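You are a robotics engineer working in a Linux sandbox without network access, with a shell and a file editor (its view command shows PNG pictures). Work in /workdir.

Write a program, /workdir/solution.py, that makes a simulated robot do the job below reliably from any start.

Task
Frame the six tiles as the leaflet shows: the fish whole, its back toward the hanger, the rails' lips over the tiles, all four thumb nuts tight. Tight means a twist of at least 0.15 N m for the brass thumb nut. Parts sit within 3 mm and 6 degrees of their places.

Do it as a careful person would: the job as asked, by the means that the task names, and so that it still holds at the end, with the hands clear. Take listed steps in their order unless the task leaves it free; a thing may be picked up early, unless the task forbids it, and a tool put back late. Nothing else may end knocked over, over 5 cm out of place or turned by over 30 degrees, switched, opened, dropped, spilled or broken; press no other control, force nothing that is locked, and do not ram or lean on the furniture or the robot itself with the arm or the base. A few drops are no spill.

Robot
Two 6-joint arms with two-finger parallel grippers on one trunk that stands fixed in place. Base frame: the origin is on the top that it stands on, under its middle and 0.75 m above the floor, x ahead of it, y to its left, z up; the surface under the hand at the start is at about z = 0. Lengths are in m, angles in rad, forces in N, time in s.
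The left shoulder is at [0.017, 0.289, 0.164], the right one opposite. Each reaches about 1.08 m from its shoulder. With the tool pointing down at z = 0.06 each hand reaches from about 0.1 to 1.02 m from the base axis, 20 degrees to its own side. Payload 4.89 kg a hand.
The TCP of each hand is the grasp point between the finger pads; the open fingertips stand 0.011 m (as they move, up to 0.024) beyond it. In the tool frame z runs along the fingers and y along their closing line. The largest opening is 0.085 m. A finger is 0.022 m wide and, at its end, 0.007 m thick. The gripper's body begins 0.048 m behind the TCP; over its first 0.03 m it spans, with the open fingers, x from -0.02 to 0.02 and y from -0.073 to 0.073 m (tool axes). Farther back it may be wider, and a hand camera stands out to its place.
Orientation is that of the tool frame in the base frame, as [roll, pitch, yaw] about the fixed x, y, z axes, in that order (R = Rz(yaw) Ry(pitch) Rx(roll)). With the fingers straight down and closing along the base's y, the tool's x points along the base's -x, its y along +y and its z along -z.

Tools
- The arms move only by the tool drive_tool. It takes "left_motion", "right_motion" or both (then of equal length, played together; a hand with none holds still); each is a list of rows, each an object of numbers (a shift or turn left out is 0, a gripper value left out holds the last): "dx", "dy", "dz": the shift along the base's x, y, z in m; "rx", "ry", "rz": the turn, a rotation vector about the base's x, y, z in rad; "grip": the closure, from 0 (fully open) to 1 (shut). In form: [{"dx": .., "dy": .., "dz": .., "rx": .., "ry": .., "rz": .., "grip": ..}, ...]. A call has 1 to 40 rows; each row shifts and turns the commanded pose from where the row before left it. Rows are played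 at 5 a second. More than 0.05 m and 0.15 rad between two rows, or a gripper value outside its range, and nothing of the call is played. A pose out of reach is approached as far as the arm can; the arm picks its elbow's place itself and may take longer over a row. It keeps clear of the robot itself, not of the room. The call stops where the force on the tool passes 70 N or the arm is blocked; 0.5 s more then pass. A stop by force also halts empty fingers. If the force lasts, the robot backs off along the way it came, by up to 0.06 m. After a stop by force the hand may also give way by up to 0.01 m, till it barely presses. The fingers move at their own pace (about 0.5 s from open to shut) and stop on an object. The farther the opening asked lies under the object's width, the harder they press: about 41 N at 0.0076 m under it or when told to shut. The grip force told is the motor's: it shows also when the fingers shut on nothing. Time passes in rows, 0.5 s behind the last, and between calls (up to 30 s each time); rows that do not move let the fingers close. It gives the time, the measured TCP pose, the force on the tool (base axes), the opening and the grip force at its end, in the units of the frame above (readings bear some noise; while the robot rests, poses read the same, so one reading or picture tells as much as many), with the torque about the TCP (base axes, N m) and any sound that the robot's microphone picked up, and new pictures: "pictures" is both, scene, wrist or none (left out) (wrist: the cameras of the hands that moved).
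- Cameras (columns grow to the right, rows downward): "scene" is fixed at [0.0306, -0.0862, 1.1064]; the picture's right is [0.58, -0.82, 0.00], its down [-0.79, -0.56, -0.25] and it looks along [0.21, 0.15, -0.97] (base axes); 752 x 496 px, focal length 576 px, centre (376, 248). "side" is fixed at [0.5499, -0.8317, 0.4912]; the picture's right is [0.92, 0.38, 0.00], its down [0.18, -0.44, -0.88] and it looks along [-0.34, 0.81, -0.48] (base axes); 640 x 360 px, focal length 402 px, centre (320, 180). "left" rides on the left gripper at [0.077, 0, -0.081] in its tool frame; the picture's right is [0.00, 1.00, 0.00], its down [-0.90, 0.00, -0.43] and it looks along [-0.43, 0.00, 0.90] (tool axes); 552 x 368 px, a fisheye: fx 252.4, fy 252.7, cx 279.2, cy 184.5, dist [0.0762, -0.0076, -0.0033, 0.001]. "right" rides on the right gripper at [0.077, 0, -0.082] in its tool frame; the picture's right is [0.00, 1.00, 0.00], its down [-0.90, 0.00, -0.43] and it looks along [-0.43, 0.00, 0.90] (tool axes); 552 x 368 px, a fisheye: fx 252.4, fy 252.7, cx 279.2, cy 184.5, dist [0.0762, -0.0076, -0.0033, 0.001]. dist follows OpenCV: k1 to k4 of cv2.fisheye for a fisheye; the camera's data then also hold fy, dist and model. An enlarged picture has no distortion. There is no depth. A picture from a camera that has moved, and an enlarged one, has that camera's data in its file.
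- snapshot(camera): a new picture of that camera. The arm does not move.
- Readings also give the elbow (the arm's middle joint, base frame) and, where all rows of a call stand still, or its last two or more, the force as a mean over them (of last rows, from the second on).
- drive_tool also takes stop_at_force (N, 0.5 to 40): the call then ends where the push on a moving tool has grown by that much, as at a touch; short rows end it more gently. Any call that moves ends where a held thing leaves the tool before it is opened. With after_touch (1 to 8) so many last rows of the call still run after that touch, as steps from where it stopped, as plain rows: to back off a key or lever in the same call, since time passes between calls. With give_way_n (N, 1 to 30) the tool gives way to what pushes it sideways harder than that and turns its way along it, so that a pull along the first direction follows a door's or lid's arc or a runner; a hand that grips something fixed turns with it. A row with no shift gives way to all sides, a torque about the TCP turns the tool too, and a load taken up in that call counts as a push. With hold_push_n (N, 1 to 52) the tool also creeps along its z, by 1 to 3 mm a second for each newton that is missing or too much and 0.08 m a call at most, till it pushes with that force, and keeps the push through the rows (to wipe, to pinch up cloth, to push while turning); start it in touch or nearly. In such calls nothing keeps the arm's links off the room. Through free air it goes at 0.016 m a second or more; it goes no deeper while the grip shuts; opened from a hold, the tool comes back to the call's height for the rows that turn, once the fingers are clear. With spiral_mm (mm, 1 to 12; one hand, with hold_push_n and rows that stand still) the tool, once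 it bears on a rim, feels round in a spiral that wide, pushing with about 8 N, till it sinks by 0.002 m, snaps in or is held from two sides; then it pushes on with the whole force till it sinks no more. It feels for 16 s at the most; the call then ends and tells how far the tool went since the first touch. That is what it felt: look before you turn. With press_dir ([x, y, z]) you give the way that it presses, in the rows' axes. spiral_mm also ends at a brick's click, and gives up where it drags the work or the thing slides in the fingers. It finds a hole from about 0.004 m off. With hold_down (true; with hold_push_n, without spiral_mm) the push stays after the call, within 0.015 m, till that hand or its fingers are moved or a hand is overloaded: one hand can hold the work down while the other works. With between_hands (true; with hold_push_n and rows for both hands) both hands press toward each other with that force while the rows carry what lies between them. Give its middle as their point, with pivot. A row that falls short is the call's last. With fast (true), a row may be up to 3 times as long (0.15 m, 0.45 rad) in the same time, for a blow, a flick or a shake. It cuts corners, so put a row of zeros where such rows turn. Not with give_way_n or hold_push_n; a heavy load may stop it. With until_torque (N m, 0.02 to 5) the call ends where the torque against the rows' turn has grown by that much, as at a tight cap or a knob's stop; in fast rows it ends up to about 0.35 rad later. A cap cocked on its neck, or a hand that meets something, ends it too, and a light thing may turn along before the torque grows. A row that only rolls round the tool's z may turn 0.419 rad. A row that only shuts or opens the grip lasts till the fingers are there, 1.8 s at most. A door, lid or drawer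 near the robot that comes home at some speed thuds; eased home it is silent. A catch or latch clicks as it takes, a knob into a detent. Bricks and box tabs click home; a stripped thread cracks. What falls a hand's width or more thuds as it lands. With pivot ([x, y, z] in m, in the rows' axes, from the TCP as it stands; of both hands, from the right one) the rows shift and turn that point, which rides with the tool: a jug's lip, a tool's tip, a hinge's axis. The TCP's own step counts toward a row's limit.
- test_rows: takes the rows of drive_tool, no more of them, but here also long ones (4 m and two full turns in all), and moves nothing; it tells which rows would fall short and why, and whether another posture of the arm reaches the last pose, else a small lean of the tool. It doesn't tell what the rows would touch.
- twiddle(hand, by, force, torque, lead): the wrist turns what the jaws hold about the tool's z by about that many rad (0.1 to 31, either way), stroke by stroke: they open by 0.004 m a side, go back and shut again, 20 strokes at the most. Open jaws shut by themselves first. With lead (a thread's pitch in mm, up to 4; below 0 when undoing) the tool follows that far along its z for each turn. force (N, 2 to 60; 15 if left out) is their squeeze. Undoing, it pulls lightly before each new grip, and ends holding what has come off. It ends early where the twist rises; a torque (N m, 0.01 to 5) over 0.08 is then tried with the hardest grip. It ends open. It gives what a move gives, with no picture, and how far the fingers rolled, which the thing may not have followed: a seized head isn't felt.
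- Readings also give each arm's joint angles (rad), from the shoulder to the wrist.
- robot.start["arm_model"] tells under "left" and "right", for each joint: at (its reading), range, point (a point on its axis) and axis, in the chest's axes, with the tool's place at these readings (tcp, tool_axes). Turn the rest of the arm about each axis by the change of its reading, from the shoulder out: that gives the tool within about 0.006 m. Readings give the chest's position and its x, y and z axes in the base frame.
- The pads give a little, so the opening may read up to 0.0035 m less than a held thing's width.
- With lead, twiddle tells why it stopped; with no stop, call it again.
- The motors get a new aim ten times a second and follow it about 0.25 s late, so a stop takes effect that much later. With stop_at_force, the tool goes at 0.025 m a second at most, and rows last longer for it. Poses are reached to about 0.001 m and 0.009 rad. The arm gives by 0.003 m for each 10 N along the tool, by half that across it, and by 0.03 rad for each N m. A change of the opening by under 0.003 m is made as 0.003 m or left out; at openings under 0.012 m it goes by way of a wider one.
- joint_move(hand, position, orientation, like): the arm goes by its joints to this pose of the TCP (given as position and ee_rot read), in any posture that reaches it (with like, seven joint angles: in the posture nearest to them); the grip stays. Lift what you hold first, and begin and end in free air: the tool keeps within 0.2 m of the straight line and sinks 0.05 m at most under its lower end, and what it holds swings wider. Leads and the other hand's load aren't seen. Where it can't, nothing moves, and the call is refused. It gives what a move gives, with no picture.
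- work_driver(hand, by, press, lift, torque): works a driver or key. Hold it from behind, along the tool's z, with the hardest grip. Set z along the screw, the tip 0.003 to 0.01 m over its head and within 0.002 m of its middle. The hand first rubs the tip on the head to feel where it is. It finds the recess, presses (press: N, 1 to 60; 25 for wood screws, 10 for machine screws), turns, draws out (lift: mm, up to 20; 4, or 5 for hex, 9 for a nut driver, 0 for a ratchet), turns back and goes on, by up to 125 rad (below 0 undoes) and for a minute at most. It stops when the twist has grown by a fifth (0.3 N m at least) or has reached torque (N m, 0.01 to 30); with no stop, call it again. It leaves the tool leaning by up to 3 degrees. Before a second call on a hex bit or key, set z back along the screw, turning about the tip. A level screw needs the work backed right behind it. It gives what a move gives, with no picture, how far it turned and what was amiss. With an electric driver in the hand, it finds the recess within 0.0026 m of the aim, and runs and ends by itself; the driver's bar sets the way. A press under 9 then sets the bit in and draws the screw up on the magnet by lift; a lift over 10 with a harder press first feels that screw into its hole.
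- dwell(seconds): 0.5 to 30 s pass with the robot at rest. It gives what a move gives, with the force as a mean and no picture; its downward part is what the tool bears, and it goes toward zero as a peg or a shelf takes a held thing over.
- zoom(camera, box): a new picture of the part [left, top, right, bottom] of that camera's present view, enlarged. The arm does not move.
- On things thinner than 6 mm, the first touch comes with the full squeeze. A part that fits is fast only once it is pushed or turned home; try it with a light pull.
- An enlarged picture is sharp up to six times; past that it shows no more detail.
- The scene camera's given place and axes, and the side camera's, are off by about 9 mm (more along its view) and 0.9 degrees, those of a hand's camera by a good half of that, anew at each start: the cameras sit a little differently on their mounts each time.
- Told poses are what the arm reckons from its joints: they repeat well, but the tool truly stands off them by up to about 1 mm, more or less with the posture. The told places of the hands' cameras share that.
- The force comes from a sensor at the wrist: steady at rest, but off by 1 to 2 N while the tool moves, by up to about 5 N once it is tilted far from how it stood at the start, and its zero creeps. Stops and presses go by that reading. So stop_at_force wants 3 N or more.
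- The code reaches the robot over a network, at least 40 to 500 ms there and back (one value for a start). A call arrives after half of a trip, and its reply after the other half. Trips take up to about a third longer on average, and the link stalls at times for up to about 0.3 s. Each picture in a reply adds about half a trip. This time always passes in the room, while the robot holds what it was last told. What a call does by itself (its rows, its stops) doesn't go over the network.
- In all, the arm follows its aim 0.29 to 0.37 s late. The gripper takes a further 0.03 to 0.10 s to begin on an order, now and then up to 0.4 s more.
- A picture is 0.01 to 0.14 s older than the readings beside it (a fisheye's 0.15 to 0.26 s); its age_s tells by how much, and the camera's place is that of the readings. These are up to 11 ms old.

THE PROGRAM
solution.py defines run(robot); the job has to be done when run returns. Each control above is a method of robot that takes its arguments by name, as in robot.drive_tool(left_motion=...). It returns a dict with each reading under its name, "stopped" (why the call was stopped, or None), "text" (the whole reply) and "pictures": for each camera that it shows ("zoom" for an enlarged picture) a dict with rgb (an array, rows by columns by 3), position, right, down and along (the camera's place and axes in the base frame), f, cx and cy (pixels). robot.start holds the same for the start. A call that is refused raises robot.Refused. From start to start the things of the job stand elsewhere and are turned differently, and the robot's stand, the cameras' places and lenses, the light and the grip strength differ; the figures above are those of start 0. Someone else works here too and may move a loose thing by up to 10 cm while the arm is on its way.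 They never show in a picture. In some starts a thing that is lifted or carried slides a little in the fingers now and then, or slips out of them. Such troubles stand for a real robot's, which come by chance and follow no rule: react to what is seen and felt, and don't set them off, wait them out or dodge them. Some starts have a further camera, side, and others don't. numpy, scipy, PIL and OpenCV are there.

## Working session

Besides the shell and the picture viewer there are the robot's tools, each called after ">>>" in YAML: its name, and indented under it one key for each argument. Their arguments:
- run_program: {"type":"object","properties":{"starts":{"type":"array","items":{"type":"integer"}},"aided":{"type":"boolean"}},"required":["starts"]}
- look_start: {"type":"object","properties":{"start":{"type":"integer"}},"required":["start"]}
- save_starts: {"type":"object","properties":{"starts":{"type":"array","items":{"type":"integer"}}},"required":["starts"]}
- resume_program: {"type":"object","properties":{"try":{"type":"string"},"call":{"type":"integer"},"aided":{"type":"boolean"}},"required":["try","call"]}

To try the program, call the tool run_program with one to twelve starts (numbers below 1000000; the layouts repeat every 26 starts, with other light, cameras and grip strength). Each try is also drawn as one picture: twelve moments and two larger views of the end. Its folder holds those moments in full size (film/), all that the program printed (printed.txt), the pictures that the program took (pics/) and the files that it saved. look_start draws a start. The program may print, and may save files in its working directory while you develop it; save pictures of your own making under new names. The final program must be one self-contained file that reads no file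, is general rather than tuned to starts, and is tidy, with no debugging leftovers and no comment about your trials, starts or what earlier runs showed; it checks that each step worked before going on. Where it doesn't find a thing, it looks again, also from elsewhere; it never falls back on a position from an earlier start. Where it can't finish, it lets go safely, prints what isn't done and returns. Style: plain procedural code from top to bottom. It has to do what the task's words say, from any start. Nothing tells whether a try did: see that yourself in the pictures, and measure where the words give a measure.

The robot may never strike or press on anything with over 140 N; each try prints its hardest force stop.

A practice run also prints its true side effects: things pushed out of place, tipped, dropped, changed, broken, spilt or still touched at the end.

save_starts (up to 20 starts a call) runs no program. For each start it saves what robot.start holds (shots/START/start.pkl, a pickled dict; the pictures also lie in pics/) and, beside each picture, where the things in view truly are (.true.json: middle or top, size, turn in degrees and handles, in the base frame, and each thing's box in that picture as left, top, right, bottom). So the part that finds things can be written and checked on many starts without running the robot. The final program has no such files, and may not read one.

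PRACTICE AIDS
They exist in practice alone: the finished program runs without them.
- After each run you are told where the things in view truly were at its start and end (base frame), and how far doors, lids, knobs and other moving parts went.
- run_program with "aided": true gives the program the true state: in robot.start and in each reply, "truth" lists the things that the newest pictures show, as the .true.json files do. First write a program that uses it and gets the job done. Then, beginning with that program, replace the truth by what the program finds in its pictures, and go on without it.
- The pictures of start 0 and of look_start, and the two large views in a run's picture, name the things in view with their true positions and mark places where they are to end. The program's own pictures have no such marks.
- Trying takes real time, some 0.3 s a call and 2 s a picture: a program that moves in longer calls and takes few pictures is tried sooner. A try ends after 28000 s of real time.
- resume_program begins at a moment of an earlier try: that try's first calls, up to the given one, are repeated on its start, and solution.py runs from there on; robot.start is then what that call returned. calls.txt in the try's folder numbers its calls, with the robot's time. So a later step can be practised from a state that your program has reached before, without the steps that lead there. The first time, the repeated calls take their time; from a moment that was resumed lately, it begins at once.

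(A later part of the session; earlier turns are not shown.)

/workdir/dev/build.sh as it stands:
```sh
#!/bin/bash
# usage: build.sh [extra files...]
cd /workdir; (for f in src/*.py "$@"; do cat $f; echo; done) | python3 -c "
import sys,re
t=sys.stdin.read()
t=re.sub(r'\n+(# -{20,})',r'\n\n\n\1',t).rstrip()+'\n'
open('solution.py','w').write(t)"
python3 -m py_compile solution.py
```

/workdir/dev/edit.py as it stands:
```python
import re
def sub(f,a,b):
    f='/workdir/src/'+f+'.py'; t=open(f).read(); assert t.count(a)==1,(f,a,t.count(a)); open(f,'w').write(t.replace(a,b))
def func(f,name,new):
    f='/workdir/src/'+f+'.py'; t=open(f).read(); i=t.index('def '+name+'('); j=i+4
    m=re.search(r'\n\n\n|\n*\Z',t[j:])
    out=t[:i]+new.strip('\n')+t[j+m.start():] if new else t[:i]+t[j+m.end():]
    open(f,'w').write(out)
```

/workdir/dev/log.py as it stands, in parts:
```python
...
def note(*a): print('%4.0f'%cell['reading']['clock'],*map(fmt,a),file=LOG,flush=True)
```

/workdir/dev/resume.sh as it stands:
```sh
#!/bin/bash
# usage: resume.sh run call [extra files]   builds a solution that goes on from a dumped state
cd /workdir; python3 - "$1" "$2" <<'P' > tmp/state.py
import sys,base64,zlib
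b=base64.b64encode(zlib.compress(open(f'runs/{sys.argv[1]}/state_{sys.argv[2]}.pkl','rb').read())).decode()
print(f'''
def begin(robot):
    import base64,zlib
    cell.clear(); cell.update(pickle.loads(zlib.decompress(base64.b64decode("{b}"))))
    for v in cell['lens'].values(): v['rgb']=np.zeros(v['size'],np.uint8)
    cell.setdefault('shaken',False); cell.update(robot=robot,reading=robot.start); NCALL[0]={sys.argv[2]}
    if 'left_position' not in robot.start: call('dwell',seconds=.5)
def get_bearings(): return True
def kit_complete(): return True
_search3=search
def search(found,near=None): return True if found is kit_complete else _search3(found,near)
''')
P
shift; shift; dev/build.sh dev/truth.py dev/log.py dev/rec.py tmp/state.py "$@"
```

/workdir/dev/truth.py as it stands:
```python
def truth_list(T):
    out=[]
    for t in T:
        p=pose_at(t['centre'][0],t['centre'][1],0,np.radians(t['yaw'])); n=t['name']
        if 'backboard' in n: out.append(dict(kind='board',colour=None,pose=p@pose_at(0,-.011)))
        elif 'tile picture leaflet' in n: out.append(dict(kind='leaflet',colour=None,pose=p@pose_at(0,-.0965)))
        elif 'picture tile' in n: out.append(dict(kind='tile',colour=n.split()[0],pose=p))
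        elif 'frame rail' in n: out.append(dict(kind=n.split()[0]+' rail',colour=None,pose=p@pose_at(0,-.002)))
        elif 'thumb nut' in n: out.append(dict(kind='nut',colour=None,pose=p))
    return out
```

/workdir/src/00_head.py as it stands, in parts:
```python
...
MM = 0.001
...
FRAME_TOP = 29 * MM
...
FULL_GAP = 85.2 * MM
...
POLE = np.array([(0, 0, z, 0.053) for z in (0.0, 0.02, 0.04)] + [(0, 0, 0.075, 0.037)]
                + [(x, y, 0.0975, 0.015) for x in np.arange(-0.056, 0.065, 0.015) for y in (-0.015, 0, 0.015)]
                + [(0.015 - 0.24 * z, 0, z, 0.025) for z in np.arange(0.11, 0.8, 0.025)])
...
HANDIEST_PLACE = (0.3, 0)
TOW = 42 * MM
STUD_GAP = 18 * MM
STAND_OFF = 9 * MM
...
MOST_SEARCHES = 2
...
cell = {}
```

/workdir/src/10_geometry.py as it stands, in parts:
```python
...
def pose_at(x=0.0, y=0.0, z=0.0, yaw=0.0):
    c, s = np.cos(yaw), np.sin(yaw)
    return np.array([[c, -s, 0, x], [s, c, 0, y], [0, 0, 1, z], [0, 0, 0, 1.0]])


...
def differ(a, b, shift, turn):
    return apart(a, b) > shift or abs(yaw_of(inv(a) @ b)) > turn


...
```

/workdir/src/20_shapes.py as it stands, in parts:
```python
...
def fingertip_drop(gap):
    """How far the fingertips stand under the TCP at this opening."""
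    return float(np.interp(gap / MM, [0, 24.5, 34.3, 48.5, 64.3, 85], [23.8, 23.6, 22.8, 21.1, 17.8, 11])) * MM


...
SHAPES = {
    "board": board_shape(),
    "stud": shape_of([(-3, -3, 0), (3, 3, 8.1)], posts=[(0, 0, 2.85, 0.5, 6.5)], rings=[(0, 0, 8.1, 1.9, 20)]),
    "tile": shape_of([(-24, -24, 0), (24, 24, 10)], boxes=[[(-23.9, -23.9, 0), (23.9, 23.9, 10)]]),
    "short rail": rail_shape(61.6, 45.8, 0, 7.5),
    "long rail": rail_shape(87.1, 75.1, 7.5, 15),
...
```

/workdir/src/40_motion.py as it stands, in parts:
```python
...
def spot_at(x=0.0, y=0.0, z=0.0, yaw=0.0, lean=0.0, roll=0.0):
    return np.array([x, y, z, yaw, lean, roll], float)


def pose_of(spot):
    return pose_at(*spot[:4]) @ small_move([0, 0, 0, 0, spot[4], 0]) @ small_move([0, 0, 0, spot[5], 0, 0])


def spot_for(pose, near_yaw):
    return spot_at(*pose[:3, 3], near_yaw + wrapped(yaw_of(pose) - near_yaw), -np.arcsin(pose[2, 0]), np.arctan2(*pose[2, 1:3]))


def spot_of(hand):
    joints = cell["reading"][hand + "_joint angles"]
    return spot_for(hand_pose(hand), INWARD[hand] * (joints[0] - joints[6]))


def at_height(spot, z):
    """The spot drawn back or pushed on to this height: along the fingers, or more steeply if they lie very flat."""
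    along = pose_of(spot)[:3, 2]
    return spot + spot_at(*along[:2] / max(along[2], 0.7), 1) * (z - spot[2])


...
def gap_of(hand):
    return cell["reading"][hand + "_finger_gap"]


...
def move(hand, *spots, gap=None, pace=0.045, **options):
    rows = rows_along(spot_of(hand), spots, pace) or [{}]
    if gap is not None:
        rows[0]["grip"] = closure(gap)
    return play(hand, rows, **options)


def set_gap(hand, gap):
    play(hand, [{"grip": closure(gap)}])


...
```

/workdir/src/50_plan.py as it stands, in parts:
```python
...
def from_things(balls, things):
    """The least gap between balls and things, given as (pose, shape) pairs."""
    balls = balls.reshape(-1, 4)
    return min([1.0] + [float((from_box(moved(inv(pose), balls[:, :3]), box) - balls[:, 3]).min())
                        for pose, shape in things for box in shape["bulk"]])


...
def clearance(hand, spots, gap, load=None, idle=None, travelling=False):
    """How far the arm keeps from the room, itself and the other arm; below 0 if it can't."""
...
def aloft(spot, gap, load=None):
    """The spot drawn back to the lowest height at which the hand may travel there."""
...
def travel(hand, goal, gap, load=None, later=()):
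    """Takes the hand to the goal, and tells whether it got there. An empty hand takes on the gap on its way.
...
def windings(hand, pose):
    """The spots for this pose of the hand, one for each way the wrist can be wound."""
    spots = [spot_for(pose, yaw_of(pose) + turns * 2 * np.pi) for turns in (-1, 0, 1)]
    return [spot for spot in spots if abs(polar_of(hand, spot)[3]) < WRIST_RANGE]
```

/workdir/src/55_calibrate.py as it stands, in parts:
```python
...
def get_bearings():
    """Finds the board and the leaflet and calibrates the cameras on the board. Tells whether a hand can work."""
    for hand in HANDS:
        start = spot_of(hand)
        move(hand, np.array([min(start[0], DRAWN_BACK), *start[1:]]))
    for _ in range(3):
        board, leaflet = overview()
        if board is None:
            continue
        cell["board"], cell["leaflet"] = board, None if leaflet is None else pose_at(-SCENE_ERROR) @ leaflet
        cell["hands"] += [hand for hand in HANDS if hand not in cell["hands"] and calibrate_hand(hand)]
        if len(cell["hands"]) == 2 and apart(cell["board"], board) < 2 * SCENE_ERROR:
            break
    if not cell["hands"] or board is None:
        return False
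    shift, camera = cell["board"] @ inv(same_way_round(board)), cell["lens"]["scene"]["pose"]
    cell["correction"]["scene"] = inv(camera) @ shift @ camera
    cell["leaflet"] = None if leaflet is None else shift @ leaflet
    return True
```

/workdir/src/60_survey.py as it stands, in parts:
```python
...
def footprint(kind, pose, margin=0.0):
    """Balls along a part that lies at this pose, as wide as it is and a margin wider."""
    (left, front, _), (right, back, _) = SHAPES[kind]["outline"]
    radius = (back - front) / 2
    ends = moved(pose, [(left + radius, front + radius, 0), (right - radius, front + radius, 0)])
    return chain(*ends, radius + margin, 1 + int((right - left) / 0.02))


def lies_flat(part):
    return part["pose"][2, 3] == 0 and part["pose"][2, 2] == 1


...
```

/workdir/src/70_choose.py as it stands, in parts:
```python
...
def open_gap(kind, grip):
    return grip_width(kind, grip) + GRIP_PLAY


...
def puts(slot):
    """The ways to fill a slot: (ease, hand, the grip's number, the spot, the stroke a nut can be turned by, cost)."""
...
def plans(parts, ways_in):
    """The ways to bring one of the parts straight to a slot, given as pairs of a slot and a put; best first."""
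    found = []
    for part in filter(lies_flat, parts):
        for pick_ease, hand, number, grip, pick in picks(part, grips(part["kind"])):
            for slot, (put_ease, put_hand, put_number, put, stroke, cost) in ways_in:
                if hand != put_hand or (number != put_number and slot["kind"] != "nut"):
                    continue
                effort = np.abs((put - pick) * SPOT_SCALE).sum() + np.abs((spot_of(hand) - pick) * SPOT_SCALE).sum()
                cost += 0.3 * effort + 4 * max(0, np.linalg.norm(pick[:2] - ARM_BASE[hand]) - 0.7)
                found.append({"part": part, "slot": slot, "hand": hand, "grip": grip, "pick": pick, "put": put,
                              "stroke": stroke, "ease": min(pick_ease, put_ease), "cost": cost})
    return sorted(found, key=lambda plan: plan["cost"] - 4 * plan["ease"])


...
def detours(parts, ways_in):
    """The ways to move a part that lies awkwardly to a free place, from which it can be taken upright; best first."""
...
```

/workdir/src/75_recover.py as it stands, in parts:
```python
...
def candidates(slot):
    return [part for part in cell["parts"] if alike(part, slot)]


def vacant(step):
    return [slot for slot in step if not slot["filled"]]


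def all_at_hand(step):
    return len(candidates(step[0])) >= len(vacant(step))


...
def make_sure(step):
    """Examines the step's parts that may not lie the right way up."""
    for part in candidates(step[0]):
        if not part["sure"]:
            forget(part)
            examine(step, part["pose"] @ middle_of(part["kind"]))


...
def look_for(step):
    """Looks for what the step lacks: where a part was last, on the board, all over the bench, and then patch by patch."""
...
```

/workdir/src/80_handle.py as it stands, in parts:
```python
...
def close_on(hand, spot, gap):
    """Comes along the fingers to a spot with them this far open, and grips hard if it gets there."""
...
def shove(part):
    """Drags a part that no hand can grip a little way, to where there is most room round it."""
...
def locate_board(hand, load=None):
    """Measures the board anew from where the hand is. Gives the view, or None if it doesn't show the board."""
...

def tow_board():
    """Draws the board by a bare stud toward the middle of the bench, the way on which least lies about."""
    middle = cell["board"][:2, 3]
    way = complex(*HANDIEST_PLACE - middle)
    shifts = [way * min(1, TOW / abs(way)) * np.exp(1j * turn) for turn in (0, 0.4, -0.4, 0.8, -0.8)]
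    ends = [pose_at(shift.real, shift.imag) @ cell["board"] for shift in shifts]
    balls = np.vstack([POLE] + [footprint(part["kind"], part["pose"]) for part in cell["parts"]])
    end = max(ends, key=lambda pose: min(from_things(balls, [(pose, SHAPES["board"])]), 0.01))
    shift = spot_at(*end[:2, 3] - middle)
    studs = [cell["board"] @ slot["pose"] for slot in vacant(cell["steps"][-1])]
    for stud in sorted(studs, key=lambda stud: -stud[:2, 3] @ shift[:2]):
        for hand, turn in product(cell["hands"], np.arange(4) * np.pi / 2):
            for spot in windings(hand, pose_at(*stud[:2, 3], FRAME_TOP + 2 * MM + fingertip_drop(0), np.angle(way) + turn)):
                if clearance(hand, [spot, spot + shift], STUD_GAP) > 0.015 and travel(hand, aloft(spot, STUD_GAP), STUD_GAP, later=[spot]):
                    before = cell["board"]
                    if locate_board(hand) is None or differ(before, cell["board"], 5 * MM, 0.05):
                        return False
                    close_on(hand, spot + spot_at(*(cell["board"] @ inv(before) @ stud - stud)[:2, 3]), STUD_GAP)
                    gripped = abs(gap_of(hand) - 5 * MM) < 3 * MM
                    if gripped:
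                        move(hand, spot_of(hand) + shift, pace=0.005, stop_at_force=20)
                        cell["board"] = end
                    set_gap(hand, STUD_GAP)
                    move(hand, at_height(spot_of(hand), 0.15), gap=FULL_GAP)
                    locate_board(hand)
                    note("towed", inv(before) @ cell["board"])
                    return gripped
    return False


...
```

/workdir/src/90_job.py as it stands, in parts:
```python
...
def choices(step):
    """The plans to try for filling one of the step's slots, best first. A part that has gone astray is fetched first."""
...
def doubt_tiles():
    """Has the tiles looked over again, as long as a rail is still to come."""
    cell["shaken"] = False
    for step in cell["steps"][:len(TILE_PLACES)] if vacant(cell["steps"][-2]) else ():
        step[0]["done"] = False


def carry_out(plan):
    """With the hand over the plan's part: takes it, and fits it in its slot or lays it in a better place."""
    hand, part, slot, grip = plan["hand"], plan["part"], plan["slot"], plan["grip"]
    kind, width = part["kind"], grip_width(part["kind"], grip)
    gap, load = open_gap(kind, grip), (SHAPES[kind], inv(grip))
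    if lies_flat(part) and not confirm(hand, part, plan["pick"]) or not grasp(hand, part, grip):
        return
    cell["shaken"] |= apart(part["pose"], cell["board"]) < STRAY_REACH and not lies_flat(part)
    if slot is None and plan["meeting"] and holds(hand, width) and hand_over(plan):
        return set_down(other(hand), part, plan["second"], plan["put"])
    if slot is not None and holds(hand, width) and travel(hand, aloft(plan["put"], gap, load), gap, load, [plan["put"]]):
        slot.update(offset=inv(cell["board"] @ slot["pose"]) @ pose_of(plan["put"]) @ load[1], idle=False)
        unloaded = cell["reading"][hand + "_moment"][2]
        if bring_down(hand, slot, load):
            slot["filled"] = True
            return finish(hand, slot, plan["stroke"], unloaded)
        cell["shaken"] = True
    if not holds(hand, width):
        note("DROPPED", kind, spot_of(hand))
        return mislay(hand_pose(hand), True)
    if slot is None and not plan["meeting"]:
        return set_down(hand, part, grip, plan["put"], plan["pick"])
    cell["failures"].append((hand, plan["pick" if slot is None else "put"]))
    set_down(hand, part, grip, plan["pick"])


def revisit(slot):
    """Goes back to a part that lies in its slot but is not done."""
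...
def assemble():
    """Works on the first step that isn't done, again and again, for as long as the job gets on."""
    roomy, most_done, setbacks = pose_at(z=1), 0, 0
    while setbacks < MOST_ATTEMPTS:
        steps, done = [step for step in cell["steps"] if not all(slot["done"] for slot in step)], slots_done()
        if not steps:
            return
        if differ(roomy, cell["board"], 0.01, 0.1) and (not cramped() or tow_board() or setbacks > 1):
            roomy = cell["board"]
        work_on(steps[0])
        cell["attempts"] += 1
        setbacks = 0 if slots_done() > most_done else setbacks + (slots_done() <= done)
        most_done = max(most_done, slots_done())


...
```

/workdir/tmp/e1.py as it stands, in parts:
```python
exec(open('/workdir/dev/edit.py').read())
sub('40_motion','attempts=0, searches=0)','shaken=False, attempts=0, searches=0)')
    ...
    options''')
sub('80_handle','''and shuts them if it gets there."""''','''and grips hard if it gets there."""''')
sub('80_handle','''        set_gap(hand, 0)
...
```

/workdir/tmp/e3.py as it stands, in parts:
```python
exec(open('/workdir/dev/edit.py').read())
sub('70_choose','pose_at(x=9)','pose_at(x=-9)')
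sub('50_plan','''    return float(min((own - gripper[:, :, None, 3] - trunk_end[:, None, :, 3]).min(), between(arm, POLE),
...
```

```bash
cd /workdir; awk '$1>=135 && $1<=330' runs/042_start53/log.txt | cut -c1-190; echo; awk '$1>=990 && $1<=1130' runs/042_start51/log.txt | cut -c1-190; echo; awk '$1>=740 && $1<=1030' runs/042_start60/log.txt | cut -c1-400; grep -h tight runs/042_start*/log.txt | cut -c1-200
```

```text
 146 confirm tile pink 0.952 [0.8, -0.9, -0.3, -0.0, 0.0, 0.0]
 153 close on right [0.352, -0.417, 0.413, 2.953, 1.799, -1.593] 0.038 0
 155 MISLAID [277.1, 400.0, 0.0, 0.0, 0.0, 22.8] True
 155 STATE 92 pink tile real 100
 159 board [-0.1, -0.3, -0.3, -0.2, -0.2, -0.0] 0.983 0.927 [0.005, -0.068, 0.079]
 178 examine tile pink [184.3, 405.9, 5.0, 0.0, 0.0, 24.3] [183.8, 404.5, 8.0, 37.5, -175.8, -0.9] 0.921
 178 STATE 102 pink tile real 109
 178 plan detour left [0.188, 0.395, 0.024, 1.991, -0.785, 0.0] [0.131, 0.176, 0.024, 0.42, -0.785, 0.0] 1 None
 196 confirm tile pink 0.746 [1.0, 3.9, -0.6, -0.1, 0.0, -0.2]
 202 close on left [2.289, -4.675, 5.788, -5.208, 1.398, 1.593] 0.0585 0.1
 205 MISLAID [183.1, 408.5, 0.0, 0.0, 0.0, 23.9] True
 205 STATE 111 pink tile real 117
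 212 board [-1.3, -0.1, -0.3, -0.1, 0.1, 0.0] 0.989 0.982 [-0.0, 0.01, -0.037]
 254 examine tile pink [261.8, 54.6, 11.2, -0.2, 20.6, -177.6] [264.1, 58.5, 14.5, -0.1, 176.9, -1.3] 0.39
 268 examine tile pink [317.8, 60.2, 11.6, -1.9, 15.7, -179.3] [314.1, 57.7, 5.6, -14.2, -3.7, -1.2] 0.418
 280 STATE 146 pink tile real 146
 294 examine tile pink [184.1, 405.9, 5.0, 0.0, 0.0, 23.6] [183.9, 404.9, 7.9, 37.6, -175.3, -0.9] 0.902
 294 plan detour left [0.189, 0.394, 0.023, -1.148, 0.873, 0.0] [0.145, 0.169, 0.023, -1.148, 0.873, 0.0] 1 None
 313 confirm tile pink 0.965 [0.3, 1.1, -0.4, -0.0, 0.0, -0.1]
 321 close on left [0.083, 0.284, 0.736, -2.35, 1.335, 5.593] 0.0479 19

 993 touch 1.4 0 7.17
 998 touch -1.4 0 5.87
1014 run down 4.89 False [0.0, -0.5, -1.9, -1.0, -1.0, 3.185]
1018 board doubtful 0.625 0.494
1018 board [-0.1, 0.8, 0.3, 0.3, 0.0, -0.4] 0.625 0.401 [0.169, -0.183, -0.222]
1018 slot thumb nut 2 [3.0, -1.6, 3.2, 0.1, 0.1, -0.0] 0.332
1023 board doubtful 0.622 0.666
1023 board [-0.1, -0.5, 0.4, 0.1, -0.1, -0.1] 0.622 0.463 [-0.068, 0.022, -0.098]
1023 slot thumb nut 2 [2.7, 1.4, 3.0, 0.0, 0.3, -0.0] 0.314
1030 board [0.4, 0.3, 0.4, 0.4, -0.1, -0.1] 0.703 0.525 [-0.138, -0.037, -0.142]
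1030 slot thumb nut 2 [3.8, -1.9, 2.4, -0.1, -0.0, -0.0] 0.531
1032 MISLAID [332.5, 87.4, 29.0, 0.0, 0.0, 160.8] True
1032 STATE 501 thumb nut 1 real 455
1036 board [0.0, 0.2, 0.9, 0.3, -0.0, 0.1] 0.809 0.587 [0.04, 0.007, -0.24]
1064 examine nut None [377.2, 136.5, 7.0, 0.0, 0.0, -0.0] [376.8, 136.3, 0.2, -0.3, 1.3, -168.9] 0.783
1064 STATE 516 thumb nut 1 real 465
1064 STATE 516 thumb nut 1 real 465
1064 plan thumb nut 2 left [0.377, 0.136, 0.029, 1.583, -0.0, 0.0] [0.332, 0.087, 0.058, 1.413, -0.0, 0.0] 1 2.44
1070 confirm nut None 0.978 [0.0, -0.3, 0.1, 0.0, 0.0, -0.0]
1078 close on left [0.863, -0.423, -0.904, -3.417, 0.0, 0.593] 0.0144 0.1
1081 MISLAID [377.1, 136.4, 0.0, 0.0, 0.0, 110.7] True
1081 STATE 525 thumb nut 1 real 470
1088 board [0.0, 0.2, 0.5, 0.1, 0.1, 0.1] 0.804 0.5 [0.008, -0.023, -0.193]
1110 examine nut None [419.1, 74.7, 7.0, 0.0, 0.0, 0.0] [419.2, 74.7, -0.0, -0.4, 1.5, -167.4] 0.793
1110 STATE 540 thumb nut 1 real 480
1110 plan thumb nut 2 left [0.419, 0.075, 0.029, -1.527, -0.0, 0.0] [0.332, 0.087, 0.058, -0.679, -0.0, 0.0] 1 2.44
1116 confirm nut None 0.972 [-0.1, -0.2, -0.0, -0.0, -0.0, 0.0]
1124 close on left [0.251, -0.094, -0.204, -1.123, 0.0, 5.593] 0.0232 17.7
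1130 load [-1.2, -0.0, 0.1, -0.0, 0.6, 0.0] 0.875 [0.875, 0.875, 0.726, 0.689, 0.826]
1130 board [-0.4, -0.2, 0.5, 0.2, -0.0, -0.1] 0.721 0.519 [0.272, -0.173, -0.193]
1130 stud fit [-0.8, 0.2, -0.0, -0.0, -0.0, -0.0] 0.967

 751 tight [0.08, 0.04, 0.08, 0.17, 0.18, 0.16, 0.15, 0.12, 0.07, 0.01, 0.11, 0.09, 0.04, 0.05, 0.15, 0.21, 0.2, 0.15, 0.11, 0.07, 0.04, 0.09, 0.08, 0.05, -0.01, 0.13, 0.17, 0.2] 0
 754 board doubtful 0.646 0.728
 754 board [0.6, -0.0, 0.7, 0.2, 0.1, -0.2] 0.646 0.381 [-0.483, 0.547, -0.004]
 754 slot thumb nut 4 [1.2, -0.4, 0.8, 0.4, 0.8, -0.0] 0.587
 754 STATE 463 thumb nut 1 real 372
 754 plan thumb nut 2 right [0.364, -0.263, 0.029, 0.349, -0.0, 0.0] [0.225, -0.054, 0.058, 0.611, -0.0, 0.0] 1 2.44
 759 confirm nut None 0.978 [1.2, -2.3, 0.0, -0.0, 0.0, -0.0]
 766 close on right [-0.167, 0.326, 0.596, 3.527, 3.0, -3.593] 0.0239 21.1
 772 load [0.3, -0.7, -0.4, -0.1, -0.0, 0.0] 0.875 [0.875, 0.875, 0.767, 0.736, 0.797]
 772 board [0.2, -0.8, 1.2, -0.2, -0.4, -0.0] 0.748 0.162 [0.001, 0.323, -0.006]
 772 stud fit [-0.2, -0.7, -0.0, 0.0, -0.0, -0.0] 0.903
 778 touch 0 4 7.85
 781 touch 0 0 5.25
 880 run down 38.8 True [-0.6, 0.4, -5.9, 2.0, -3.0, 2.0]
 919 not tight [0.2, 0.12, 0.14, 0.09, 0.06, 0.03, 0.0, 0.11, 0.19, 0.13, 0.12, 0.14, 0.17, 0.14, 0.11, 0.08, 0.05, -0.01, 0.06, 0.16, 0.16, 0.12, 0.1, 0.15, 0.14, 0.14, 0.07, 0.04, 0.0, -0.02, 0.11, 0.2, 0.14] 0.02
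 922 board [0.5, 0.2, 1.3, -0.2, -0.4, -0.0] 0.761 0.302 [1.561, 0.001, 0.094]
 922 slot thumb nut 2 [-0.3, 0.5, -1.3, 0.3, -0.1, 0.0] 0.573
 922 STATE 557 thumb nut 1 real 460
 935 board [-0.6, -0.8, 0.7, -0.0, 0.1, 0.2] 0.905 0.939 [-0.312, 0.123, -0.19]
 935 slot thumb nut 2 [0.8, 0.8, -1.1, -0.5, 0.2, 0.0] 0.848
 939 close on left [0.104, 0.046, -0.204, 2.549, 2.0, -1.593] 0.0237 20
 950 run down 2.5 True [0.0, 0.0, -1.5, 1.0, 1.0, 0.0]
 958 tight [0.17, 0.17, 0.13, 0.1, 0.06, 0.03, 0.15, 0.24] 0.01
 961 board [0.6, -0.4, -0.6, -0.1, -0.0, -0.4] 0.957 0.786 [-0.691, 0.031, -0.044]
 961 slot thumb nut 2 [0.5, 0.3, -0.1, -0.7, 0.5, 0.0] 0.906
 961 STATE 581 thumb nut 1 real 478
 961 plan detour right [0.508, -0.469, 0.027, 1.396, 0.262, 0.0] [0.41, -0.327, 0.027, 1.396, 0.262, 0.0] 1 None
 973 confirm nut None 0.943 [-0.2, -0.0, -0.1, 0.0, -0.0, 0.0]
 984 close on right [0.232, -0.684, -0.448, 3.329, -7.799, 5.593] 0.0237 20.6
 993 set down [411.2, -330.3, -0.7, -0.1, -0.1, 0.2] True -0.748
 995 STATE 597 thumb nut 1 real 491
 995 plan thumb nut 3 right [0.411, -0.33, 0.029, 1.399, -0.0, 0.0] [0.08, -0.152, 0.058, 1.304, -0.0, 0.0] 1 2.44
 998 confirm nut None 0.974 [0.9, 0.8, -0.1, -0.0, 0.0, -0.0]
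1006 close on right [0.568, -0.086, -0.704, -1.414, -14.0, 1.593] 0.0232 20.2
1013 load [0.7, -0.7, 1.0, -0.0, 1.2, 0.0] 0.902 [0.899, 0.902, 0.697, 0.181, 0.784]
1013 board doubtful 0.644 0.686
1013 board [-0.1, 1.8, -0.0, -0.2, 0.2, 0.5] 0.644 0.437 [-0.278, -0.343, 0.068]
1013 stud fit [1.1, -0.2, 0.0, -0.0, -0.0, 0.0] 1
1021 touch 0 4 8.17
1024 touch 0 0 6.07
 970 tight [0.23, 0.31] -0.01
1103 tight [0.3] 0
1241 tight [0.15, 0.23, 0.24] -0.01
1403 tight [0.28] 0.01
 794 tight [0.06, 0.1, 0.19, 0.23, 0.23, 0.2] 0
 937 tight [0.06, 0.05, 0.2, 0.2, 0.23, 0.21] 0.01
1088 tight [0.07, 0.0, 0.13, 0.18, 0.27] 0.01
1294 tight [0.02, 0.14, 0.16, 0.21, 0.23, 0.23, 0.14, 0.14, 0.09, 0.05, 0.02, 0.12, 0.08, 0.04, 0.08, 0.19] 0.01
 944 tight [0.09, 0.06, 0.1, 0.19, 0.24] 0
1352 tight [0.04, 0.09, 0.19, 0.22, 0.17, 0.17, 0.12, 0.11, 0.05, 0.11, 0.18, 0.08, 0.01, 0.17, 0.24] 0.01
1612 tight [0.13, 0.09, 0.05, 0.07, 0.18, 0.18, 0.15, 0.14, 0.12, 0.09, 0.03, 0.13, 0.09, 0.06, 0.01, 0.15, 0.21, 0.18] 0.01
2135 tight [0.06, 0.04, 0.11, 0.16, 0.23, 0.24] 0.02
 713 tight [0.28] -0.02
 844 tight [0.27] -0.01
1020 tight [0.11, 0.04, 0.19, 0.23, 0.29] 0.01
1197 tight [0.16, 0.09, 0.07, 0.2, 0.26] 0
 954 tight [0.13, 0.07, 0.04, 0.04, 0.17, 0.2, 0.17, 0.2, 0.18, 0.16, 0.14, 0.18] 0.02
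1150 tight [0.23, 0.2, 0.15, 0.12, 0.11, 0.05, -0.01, 0.13, 0.21, 0.19] 0.03
1369 tight [0.08, 0.11, 0.14, 0.18, 0.2, 0.17, 0.15, 0.13, 0.13, 0.06, 0.01, 0.15, 0.07, 0.07, 0.07, 0.19, 0.2] 0
1591 tight [0.11, 0.2, 0.06, 0.18, 0.12, 0.06, 0.04, 0.13, 0.2, 0.23] -0.01
 669 tight [0.15, 0.12, 0.1, 0.21, 0.29] 0.03
 799 tight [0.16, 0.25] 0
 943 tight [0.07, 0.15, 0.18, 0.18, 0.16, 0.12, 0.23, 0.22] 0.01
1114 tight [0.25] -0.01
 764 tight [0.07, 0.09, 0.11, 0.11, 0.16, 0.1, 0.16, 0.22, 0.22, 0.26] 0.01
 917 tight [0.25] 0.04
1062 tight [0.14, 0.09, 0.22, 0.29] 0.03
1314 tight [0.32] 0.01
1125 tight [0.09, 0.06, 0.14, 0.21, 0.25] 0
1253 tight [0.29] -0.02
1387 tight [0.13, 0.15, 0.2, 0.24] -0.03
1542 tight [0.15, 0.13, 0.08, 0.21, 0.2, 0.31] -0.02
 714 tight [0.13, 0.09, 0.06, 0.13, 0.19, 0.24] 0.02
 861 tight [0.16, 0.13, 0.12, 0.05, 0.05, 0.15, 0.21, 0.23, 0.18, 0.17, 0.15, 0.29] 0.03
1040 tight [0.23] 0.05
1203 tight [0.13, 0.06, 0.05, 0.11, 0.18, 0.25] 0.05
 635 tight [0.17, 0.09, 0.13, 0.25] -0.02
 771 tight [0.13, 0.21, 0.23, 0.29] -0.01
 908 tight [0.2, 0.25] 0.01
1052 tight [0.1, 0.19, 0.27] -0.01
 954 tight [0.13, 0.24] -0.01
1096 tight [0.22, 0.26] 0.01
1233 tight [0.18, 0.34] 0.01
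1464 tight [0.29] 0.02
 751 tight [0.08, 0.04, 0.08, 0.17, 0.18, 0.16, 0.15, 0.12, 0.07, 0.01, 0.11, 0.09, 0.04, 0.05, 0.15, 0.21, 0.2, 0.15, 0.11, 0.07, 0.04, 0.09, 0.08, 0.05, -0.01, 0.13, 0.17, 0.2] 0
 919 not tight [0.2, 0.12, 0.14, 0.09, 0.06, 0.03, 0.0, 0.11, 0.19, 0.13, 0.12, 0.14, 0.17, 0.14, 0.11, 0.08, 0.05, -0.01, 0.06, 0.16, 0.16, 0.12, 0.1, 0.15, 0.14, 0.14, 0.07, 0.04, 0.0, -0.02, 0.11, 
 958 tight [0.17, 0.17, 0.13, 0.1, 0.06, 0.03, 0.15, 0.24] 0.01
1131 tight [0.09, 0.04, 0.04, 0.12, 0.24] 0
1328 tight [0.09, 0.06, -0.02, 0.1, 0.19, 0.18, 0.15, 0.11, 0.1, 0.04, -0.01, 0.09, 0.06, 0.03, 0.03, 0.14, 0.18, 0.13, 0.15, 0.09, 0.07, 0.03, 0.12, 0.07, 0.04, -0.01, 0.13, 0.18] 0.02
```

```bash
cd /workdir; awk '$1>=944 && $1<=1016' runs/042_start51/log.txt | cut -c1-190; cat > tmp/touch.py <<'EOF'
import glob,re
import numpy as np
rows=[]
for f in sorted(glob.glob('/workdir/runs/04[0-9]_*/log.txt')):
    seq=[];last=None
    for l in open(f):
        w=l.split()
        if len(w)>1 and w[1]=='stud': st=l
        if len(w)>1 and w[1]=='touch':
            if w[2:4]==['0','4']: seq=[]
            seq.append(float(w[4]))
        if len(w)>2 and w[1]=='run' and seq:
            rows.append((f.split('/')[-2],seq,w[3],w[4])); seq=[]
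d=np.array([r[1][0]-r[1][-1] for r in rows]); print(len(d),np.round(np.sort(d),1))
for r in rows:
    if len(r[1])>2 or r[3]!='True' or not 35<float(r[2])<42: print(r)
EOF
python3 tmp/touch.py
```

```text
 944 tight [0.09, 0.06, 0.1, 0.19, 0.24] 0
 949 board [0.8, 0.5, 1.2, 0.2, -0.3, 0.1] 0.71 0.37 [-0.08, -0.133, -0.131]
 949 slot thumb nut 4 [0.8, -0.8, -0.8, 0.0, -0.1, -0.0] 0.482
 949 STATE 451 thumb nut 1 real 422
 949 plan thumb nut 2 left [0.345, -0.246, 0.029, -0.698, -0.0, 0.0] [0.333, 0.088, 0.058, -0.673, -0.0, 0.0] 1 2.44
 954 confirm nut None 0.969 [2.0, -0.6, -0.1, 0.0, 0.0, 0.0]
 963 close on left [0.094, 0.473, -0.304, 3.539, 3.0, -1.593] 0.024 18.9
 970 load [-0.1, -0.0, 0.2, -0.0, 0.4, 0.0] 0.875 [0.874, 0.875, 0.762, 0.723, 0.853]
 970 board [0.3, -0.7, 0.8, 0.1, -0.0, -0.1] 0.717 0.473 [-0.199, 0.083, 0.346]
 970 stud fit [-0.7, 0.2, -0.0, -0.0, -0.0, -0.0] 0.958
 982 touch 0 4 7.57
 988 touch 0 0 6.97
 993 touch 1.4 0 7.17
 998 touch -1.4 0 5.87
1014 run down 4.89 False [0.0, -0.5, -1.9, -1.0, -1.0, 3.185]
96 [1.5 1.6 1.7 1.7 1.8 1.8 1.8 1.9 1.9 1.9 1.9 1.9 1.9 1.9 1.9 2.  2.  2.
 2.  2.  2.  2.  2.  2.  2.  2.  2.  2.  2.  2.  2.  2.  2.  2.  2.  2.1
 2.1 2.1 2.1 2.1 2.1 2.1 2.1 2.1 2.1 2.1 2.1 2.1 2.1 2.1 2.1 2.1 2.1 2.1
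 2.1 2.1 2.1 2.1 2.1 2.1 2.2 2.2 2.2 2.2 2.2 2.2 2.2 2.2 2.2 2.2 2.2 2.2
 2.2 2.2 2.2 2.2 2.3 2.3 2.3 2.3 2.3 2.3 2.3 2.3 2.3 2.4 2.4 2.4 2.4 2.4
 2.4 2.4 2.4 2.4 2.5 2.6]
('040_start42', [8.27, 8.17, 6.37], '38.2', 'True')
('040_start48', [7.93, 6.93, 7.83, 5.53], '37.9', 'True')
('041_start45', [8.14, 7.64, 6.64], '38.4', 'True')
('042_start50', [6.52, 6.22, 4.22], '40.4', 'True')
('042_start50', [7.34, 6.44, 5.14], '38.3', 'True')
('042_start51', [7.57, 6.97, 7.17, 5.87], '4.89', 'False')
('042_start51', [8.16, 6.06], '42.3', 'True')
('042_start55', [8.09, 7.09, 7.89, 5.79], '38', 'True')
```

```bash
cd /workdir; cat > tmp/e2.py <<'EOF'
exec(open('/workdir/dev/edit.py').read())
func('80_handle','tow_board','''def towing_shift():
    """The shift that brings the board toward the bench's middle, where least lies about, and keeps it near its home."""
    way = complex(*HANDIEST_PLACE - cell["home"])
    shifts = [complex(*cell["home"] - cell["board"][:2, 3]) + way * min(1, TOW / abs(way)) * np.exp(1j * turn)
              for turn in (0, 0.4, -0.4, 0.8, -0.8)]
    shifts = [spot_at(shift.real, shift.imag) * TOW / max(abs(shift), TOW) for shift in shifts]
    balls = np.vstack([POLE] + [footprint(part["kind"], part["pose"]) for part in cell["parts"]])
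    rooms = [from_things(balls, [(pose_of(shift) @ cell["board"], SHAPES["board"])]) for shift in shifts]
    return shifts[np.argmax(np.minimum(rooms, 0.01))]


def tow_by(hand, spot, shift):
    """With the hand over a spot at a bare stud: grips the stud and draws the board along. Tells whether it did."""
    before = cell["board"]
    if locate_board(hand) is None or differ(before, cell["board"], 5 * MM, 0.05):
        return False
    close_on(hand, spot_for(cell["board"] @ inv(before) @ pose_of(spot), spot[3]), STUD_GAP)
    gripped = abs(gap_of(hand) - 5 * MM) < 3 * MM
    if gripped:
        move(hand, spot_of(hand) + shift, pace=0.005, stop_at_force=20)
        cell["board"] = pose_of(shift) @ cell["board"]
    set_gap(hand, STUD_GAP)
    move(hand, at_height(spot_of(hand), 0.15), gap=FULL_GAP)
    locate_board(hand)
    note("towed", inv(before) @ cell["board"])
    return gripped


def tow_board():
    """Draws the board to where the hands have more room, by the foremost bare stud. Tells whether it lies there."""
    shift = towing_shift()
    if np.linalg.norm(shift) < DRIFT:
        return True
    studs = sorted(((cell["board"] @ slot["pose"])[:2, 3] for slot in vacant(cell["steps"][-1])),
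                   key=lambda stud: -stud @ shift[:2])
    for stud, hand, turn in product(studs, cell["hands"], np.arctan2(shift[1], shift[0]) + np.arange(4) * np.pi / 2):
        for spot in windings(hand, pose_at(*stud, FRAME_TOP + 2 * MM + fingertip_drop(0), turn)):
            roomy = clearance(hand, [spot, spot + shift], STUD_GAP) > 0.015
            if roomy and travel(hand, aloft(spot, STUD_GAP), STUD_GAP, later=[spot]):
                return tow_by(hand, spot, shift)
    return False
''')
sub('00_head','STUD_GAP = 18 * MM','DRIFT = 4 * MM\nSTUD_GAP = 18 * MM')
sub('90_job','differ(roomy, cell["board"], 0.01, 0.1)','differ(roomy, cell["board"], DRIFT, 0.04)')
sub('55_calibrate','''    cell["leaflet"] = None if leaflet is None else shift @ leaflet
''','''    cell["home"], cell["leaflet"] = cell["board"][:2, 3], None if leaflet is None else shift @ leaflet
''')
func('90_job','choices','''def choices(parts, ways_in):
    """The plans to try for getting one of the parts to a slot, best first. One that has gone astray is fetched first."""
    strays = [part for part in parts if not lies_flat(part)]
    direct = [] if strays else plans(parts, ways_in)
    best = direct[0]["ease"] if direct else 0.0
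    if best >= 0.6 * max(put[0] for _, put in ways_in):
        return direct
    return [plan for plan in detours(strays or parts, ways_in) if plan["ease"] > best] + direct
''')
func('90_job','work_on','''def fill(step):
    """Tries the best plans for a step till the hand gets to a part. If there is no plan, shoves a part aside."""
    parts, ways_in = candidates(step[0]), [(slot, put) for slot in vacant(step) for put in puts(slot)]
    if not parts or not ways_in:
        return
    options = choices(parts, ways_in)
    for plan in options[:8]:
        hand, kind = plan["hand"], step[0]["kind"]
        gap, load = open_gap(kind, plan["grip"]), (SHAPES[kind], inv(plan["grip"]))
        note("plan", plan["slot"]["name"] if plan["slot"] else "handover" if plan["meeting"] else "detour", hand, plan["pick"], plan["put"], plan["ease"], plan.get("stroke"))
        later = [] if plan["meeting"] else [aloft(plan["put"], gap, load), plan["put"]]
        if travel(hand, aloft(plan["pick"], gap, load), gap, later=[plan["pick"], *later]):
            return carry_out(plan)
        cell["failures"].append((hand, plan["pick"]))
    if not options:
        shove(min(parts, key=lies_flat))


def work_on(step):
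    """Makes one attempt to get on with a step."""
    unfinished = [slot for slot in step if slot["filled"] and not slot["done"]]
    if unfinished:
        return revisit(unfinished[0])
    make_sure(step)
    if not all_at_hand(step) and cell["searches"] < MOST_SEARCHES:
        look_for(step)
    elif cell["shaken"] and all(map(lies_flat, cell["parts"])):
        doubt_tiles()
    else:
        fill(step)
''')
sub('70_choose','''"stroke": stroke, "ease": min(pick_ease, put_ease), "cost": cost})''','''"stroke": stroke, "meeting": None, "ease": min(pick_ease, put_ease), "cost": cost})''')
sub('90_job','if slot is None and plan["meeting"] and holds','if plan["meeting"] and holds')
EOF
python3 tmp/e2.py; sed -i "s/cell.setdefault('shaken',False);/cell.setdefault('shaken',False); cell.setdefault('home',cell['board'][:2,3]);/" dev/resume.sh; grep -nv '^ *note(' src/*.py | awk -F: '{l=$0; sub(/^[^:]*:[^:]*:/,"",l); if (length(l)>120) print $1":"$2": "l}'
```

```text
src/00_head.py:45:              for x, y, z in ((0.5, 0.42, 0.08), (-0.2, 0.59, 0.1), (0.2, 0.6, 0.28), (-2, 0, 0.046)) for side in (-1, 1)]
src/00_head.py:51: TILE_PLACES = {"pink": (0, 1), "blue": (-1, 1), "yellow": (1, 1), "purple": (0, -1), "green": (-1, -1), "orange": (1, -1)}
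src/00_head.py:60: RUBBING = [(r * np.cos(turn), r * np.sin(turn)) for r in (1.3 * MM, 2 * MM) for turn in np.arange(12) * np.pi / 6] + [(0, 0)]
src/00_head.py:90: FISH_SPOTS = [(-17.1, 11.8), (-3.2, 6.5), (10.8, 7.5), (27.5, 2.6), (-18.5, -5.7), (-6.1, -12.9), (7.6, -5.7), (20, -4.5)]
src/35_find.py:18:     """What the view shows of an area, redrawn from straight above: the cells' places, their colours, which are shown."""
src/35_find.py:73:         np.add.at(stencil, (cells.imag.astype(int), cells.real.astype(int)), (normals * np.exp(1j * turn)) ** 2 / len(points))
src/35_find.py:173:     patches = [colours_at(view, pose, lattice((x - 0.007, 0.078), (x + 0.007, 0.09), MM), 0.01) for x in (0, -0.035, 0.035)]
src/37_stray.py:7:     """Points on a part's edges, from its middle; the edges' directions; and which of them show in each of the OUTLOOKS."""
src/37_stray.py:19:     """A view redrawn on the bench round a place: its edge field, weakened at known things' edges, and the kind's tint."""
src/37_stray.py:30:     return np.float32(eye), np.float32((eye[:2] - flat[0, 0]) / grain), grain, np.float32(np.dstack([field.real, field.imag, tint]))
src/37_stray.py:34:     """How well the evidence of several views agrees with a part at each pose; edges of one direction alone count little."""
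src/37_stray.py:63:     """Improves poses by ever smaller random steps, dropping the worst as it goes. Gives the middles' poses, best first."""
src/37_stray.py:67:         tilts = Rotation.from_rotvec(tilts.reshape(-1, 3) / np.linalg.norm(size / 2 * (1 - np.eye(3)), axis=1)).as_matrix()
src/37_stray.py:68:         turns, middles, scores = fittest(clues, kind, turns[:, None] @ tilts.reshape(-1, 30, 3, 3), middles[:, None] + shifts,
src/37_stray.py:95:     """Where round a place the middle of a part of this kind may lie, the likeliest first, from many poses drawn by lot."""
src/37_stray.py:109:     """A part's pose near a rough one of its middle, which may be rolled or turned wrongly; and the share of edges met."""
src/37_stray.py:113:     turns = rough[:3, :3] @ Rotation.from_euler("ZX", list(product((0, np.pi), np.arange(24) * np.pi / 12)) * 12).as_matrix()
src/37_stray.py:117:     fits = [fit_pose(views, shape, pose @ inv(middle_of(kind)), spreads) for pose in islice(distinct(poses, marks, 4 * MM), 6)]
src/37_stray.py:129:     reads = [read_tile(view, side) for side, fronts in zip(sides, facing) for view, front in zip(views, fronts) if front > 0.03]
src/40_motion.py:30:     return spot_at(*pose[:3, 3], near_yaw + wrapped(yaw_of(pose) - near_yaw), -np.arcsin(pose[2, 0]), np.arctan2(*pose[2, 1:3]))
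src/40_motion.py:73:         count = int(np.ceil(max(np.linalg.norm(step[:3]) / pace, np.hypot(abs(step[3]) + abs(step[5]), step[4]) / turn_pace)))
src/50_plan.py:144:                      from_leaflet(arm), from_outskirts(wrist_end), from_outskirts(gripper) + 0.015 if travelling else 1.0,
src/50_plan.py:184:     routes.sort(key=lambda route: np.linalg.norm(np.diff([start, *route], axis=0) * SPOT_SCALE * [1, 1, 2, 1, 1, 1], axis=1).sum())
src/60_survey.py:34:             if from_leaflet(chain(pose[:3, 3], eye, 0, 40)) < 0 or hidden(moved(pose, [(0, 0, 12 * MM)]), eye, fitted())[0]:
src/60_survey.py:54:         same = next((known for known in cell["parts"] if alike(known, part) and apart(known["pose"], part["pose"]) < 0.015), part)
src/60_survey.py:69:         spots = [spot for turn in (0, 0.4, -0.4, 0.8, -0.8) for spot in windings(hand, pose_at(x, y, LOOKOUT_HEIGHT, yaw + turn))
src/60_survey.py:85:     rim = moved(pose_at(*place[:3, 3]), [(reach * np.cos(turn), reach * np.sin(turn), 0) for turn in np.arange(8) * np.pi / 4])
src/60_survey.py:90:     """Tries a measurement from where the hand is and, while it fails, from a little aside, where glare falls elsewhere."""
src/70_choose.py:68:     """The hand's poses on a part however it lies, at all leans, each with the pads' lower corners as deep as they go."""
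src/70_choose.py:76:         for rise in np.arange(-2 * MM if "rail" in kind else -5 * MM, min(top, 0.024) - 2.5 * MM, MM) if abs(z) < STEEPEST_GRIP else ():
src/70_choose.py:97:     failures = sum(failed == hand and np.abs((spot - spots[0]) * SPOT_SCALE).max() < 0.03 for failed, spot in cell["failures"])
src/70_choose.py:104:              for hand in cell["hands"] for number, grip in enumerate(ways) for spot in windings(hand, part["pose"] @ grip)]
src/70_choose.py:203:     """The spots at which both hands, standing in a V, can have their grips on a part; not over the board if there is room."""
src/70_choose.py:214:             if min(rooms) > 0.008 and min(between(links[n], whole_arm(HANDS[1 - n], *pair[1 - n])) for n in (0, 1)) > ARMS_APART:
src/70_choose.py:222:     seconds = [(grip, weakness(kind, grip), padded(gripper_at(kind, grip))) for grip in leaning_grips(dict(part, pose=pose_at(x=-9)))]
src/70_choose.py:243:         ways_out = [{"part": part, "slot": None, "meeting": None, "hand": hand, "grip": grip, "pick": pick, "ease": pick_ease,
src/75_recover.py:32:     """Looks closely at a rough pose of a part's middle. If such a part as the step wants lies there, takes note of it."""
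src/75_recover.py:51:     cell["parts"].append({"kind": kind, "colour": colour, "pose": levelled(pose, 0) if flat else pose, "range": 0.0, "sure": True})
src/75_recover.py:86:     """Looks for what the step lacks: where a part was last, on the board, all over the bench, and then patch by patch."""
src/80_handle.py:63:     """The spot at which a gripped part that lies a little askew, and so may bind on a stud, is level and nowhere lower."""
src/80_handle.py:101:     """Lays the held part on the bench at the first of these spots that the hand gets to, and notes how it lies there."""
src/80_handle.py:105:         there = travel(hand, aloft(spot, gap, load), gap, load) and not move(hand, spot + spot_at(z=0.02), stop_at_force=BUMP)
src/80_handle.py:159:     shifts = [SHOVE * np.array([np.cos(turn), np.sin(turn), 0, 0]) for turn in cell["attempts"] + np.arange(8) * np.pi / 4]
src/80_handle.py:163:     ways = [(hand, np.array([spot, spot + spot_at(*shift)])) for hand in cell["hands"] for turn in np.arange(12) * np.pi / 6
src/80_handle.py:308:     rub(hand, [*to_and_fro, -np.sign(offset.round(3)) * (OFF_THE_RIBS + RIB_PLAY) * (np.abs(offset) < STAND_OFF / 2)], 4)
src/80_handle.py:343:     """Lowers the load into its slot, measuring anew and aiming a little aside when it catches. Tells whether it sits."""
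src/80_handle.py:406:         pose = match_face(view, slot["colour"], [home @ pose_at(yaw=turn) for turn in np.linspace(0, yaw, 1 + int(abs(yaw) / 0.04))])
src/80_handle.py:407:         pose, share = (None, 0.0) if pose is None else fit_pose([view], SHAPES[kind], pose, spreads, reaches=REACHES[1:])
src/80_handle.py:440:     free = [side for side in sides if from_things(np.r_[moved(cell["board"] @ slot["pose"], [*32 * MM * side, 9 * MM]), 0], fitted()) > 0]
src/80_handle.py:449:             shift = -sum(side * (overlap + MM * abs(side @ sum(sides))) for side, overlap in zip(ribs, overlaps) if overlap > 2 * MM)
src/80_handle.py:461:     """With the hand on the part in a slot or over it: screws a nut on, lets go, trues a tile up, and checks the result."""
src/80_handle.py:466:             tight, slot["idle"], slot["offset"] = bears and tighten(hand, stroke, unloaded), not bears, pose_at(z=0 if bears else 3 * MM)
src/80_handle.py:473:     slot["done"] = slot["filled"] and height < 2.8 * MM and (tight if kind == "nut" else not differ(slot["offset"], np.eye(4), 2.8 * MM, 0.07))
src/90_job.py:5:     """The plans to try for getting one of the parts to a slot, best first. One that has gone astray is fetched first."""
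src/90_job.py:31:     if slot is not None and holds(hand, width) and travel(hand, aloft(plan["put"], gap, load), gap, load, [plan["put"]]):
```

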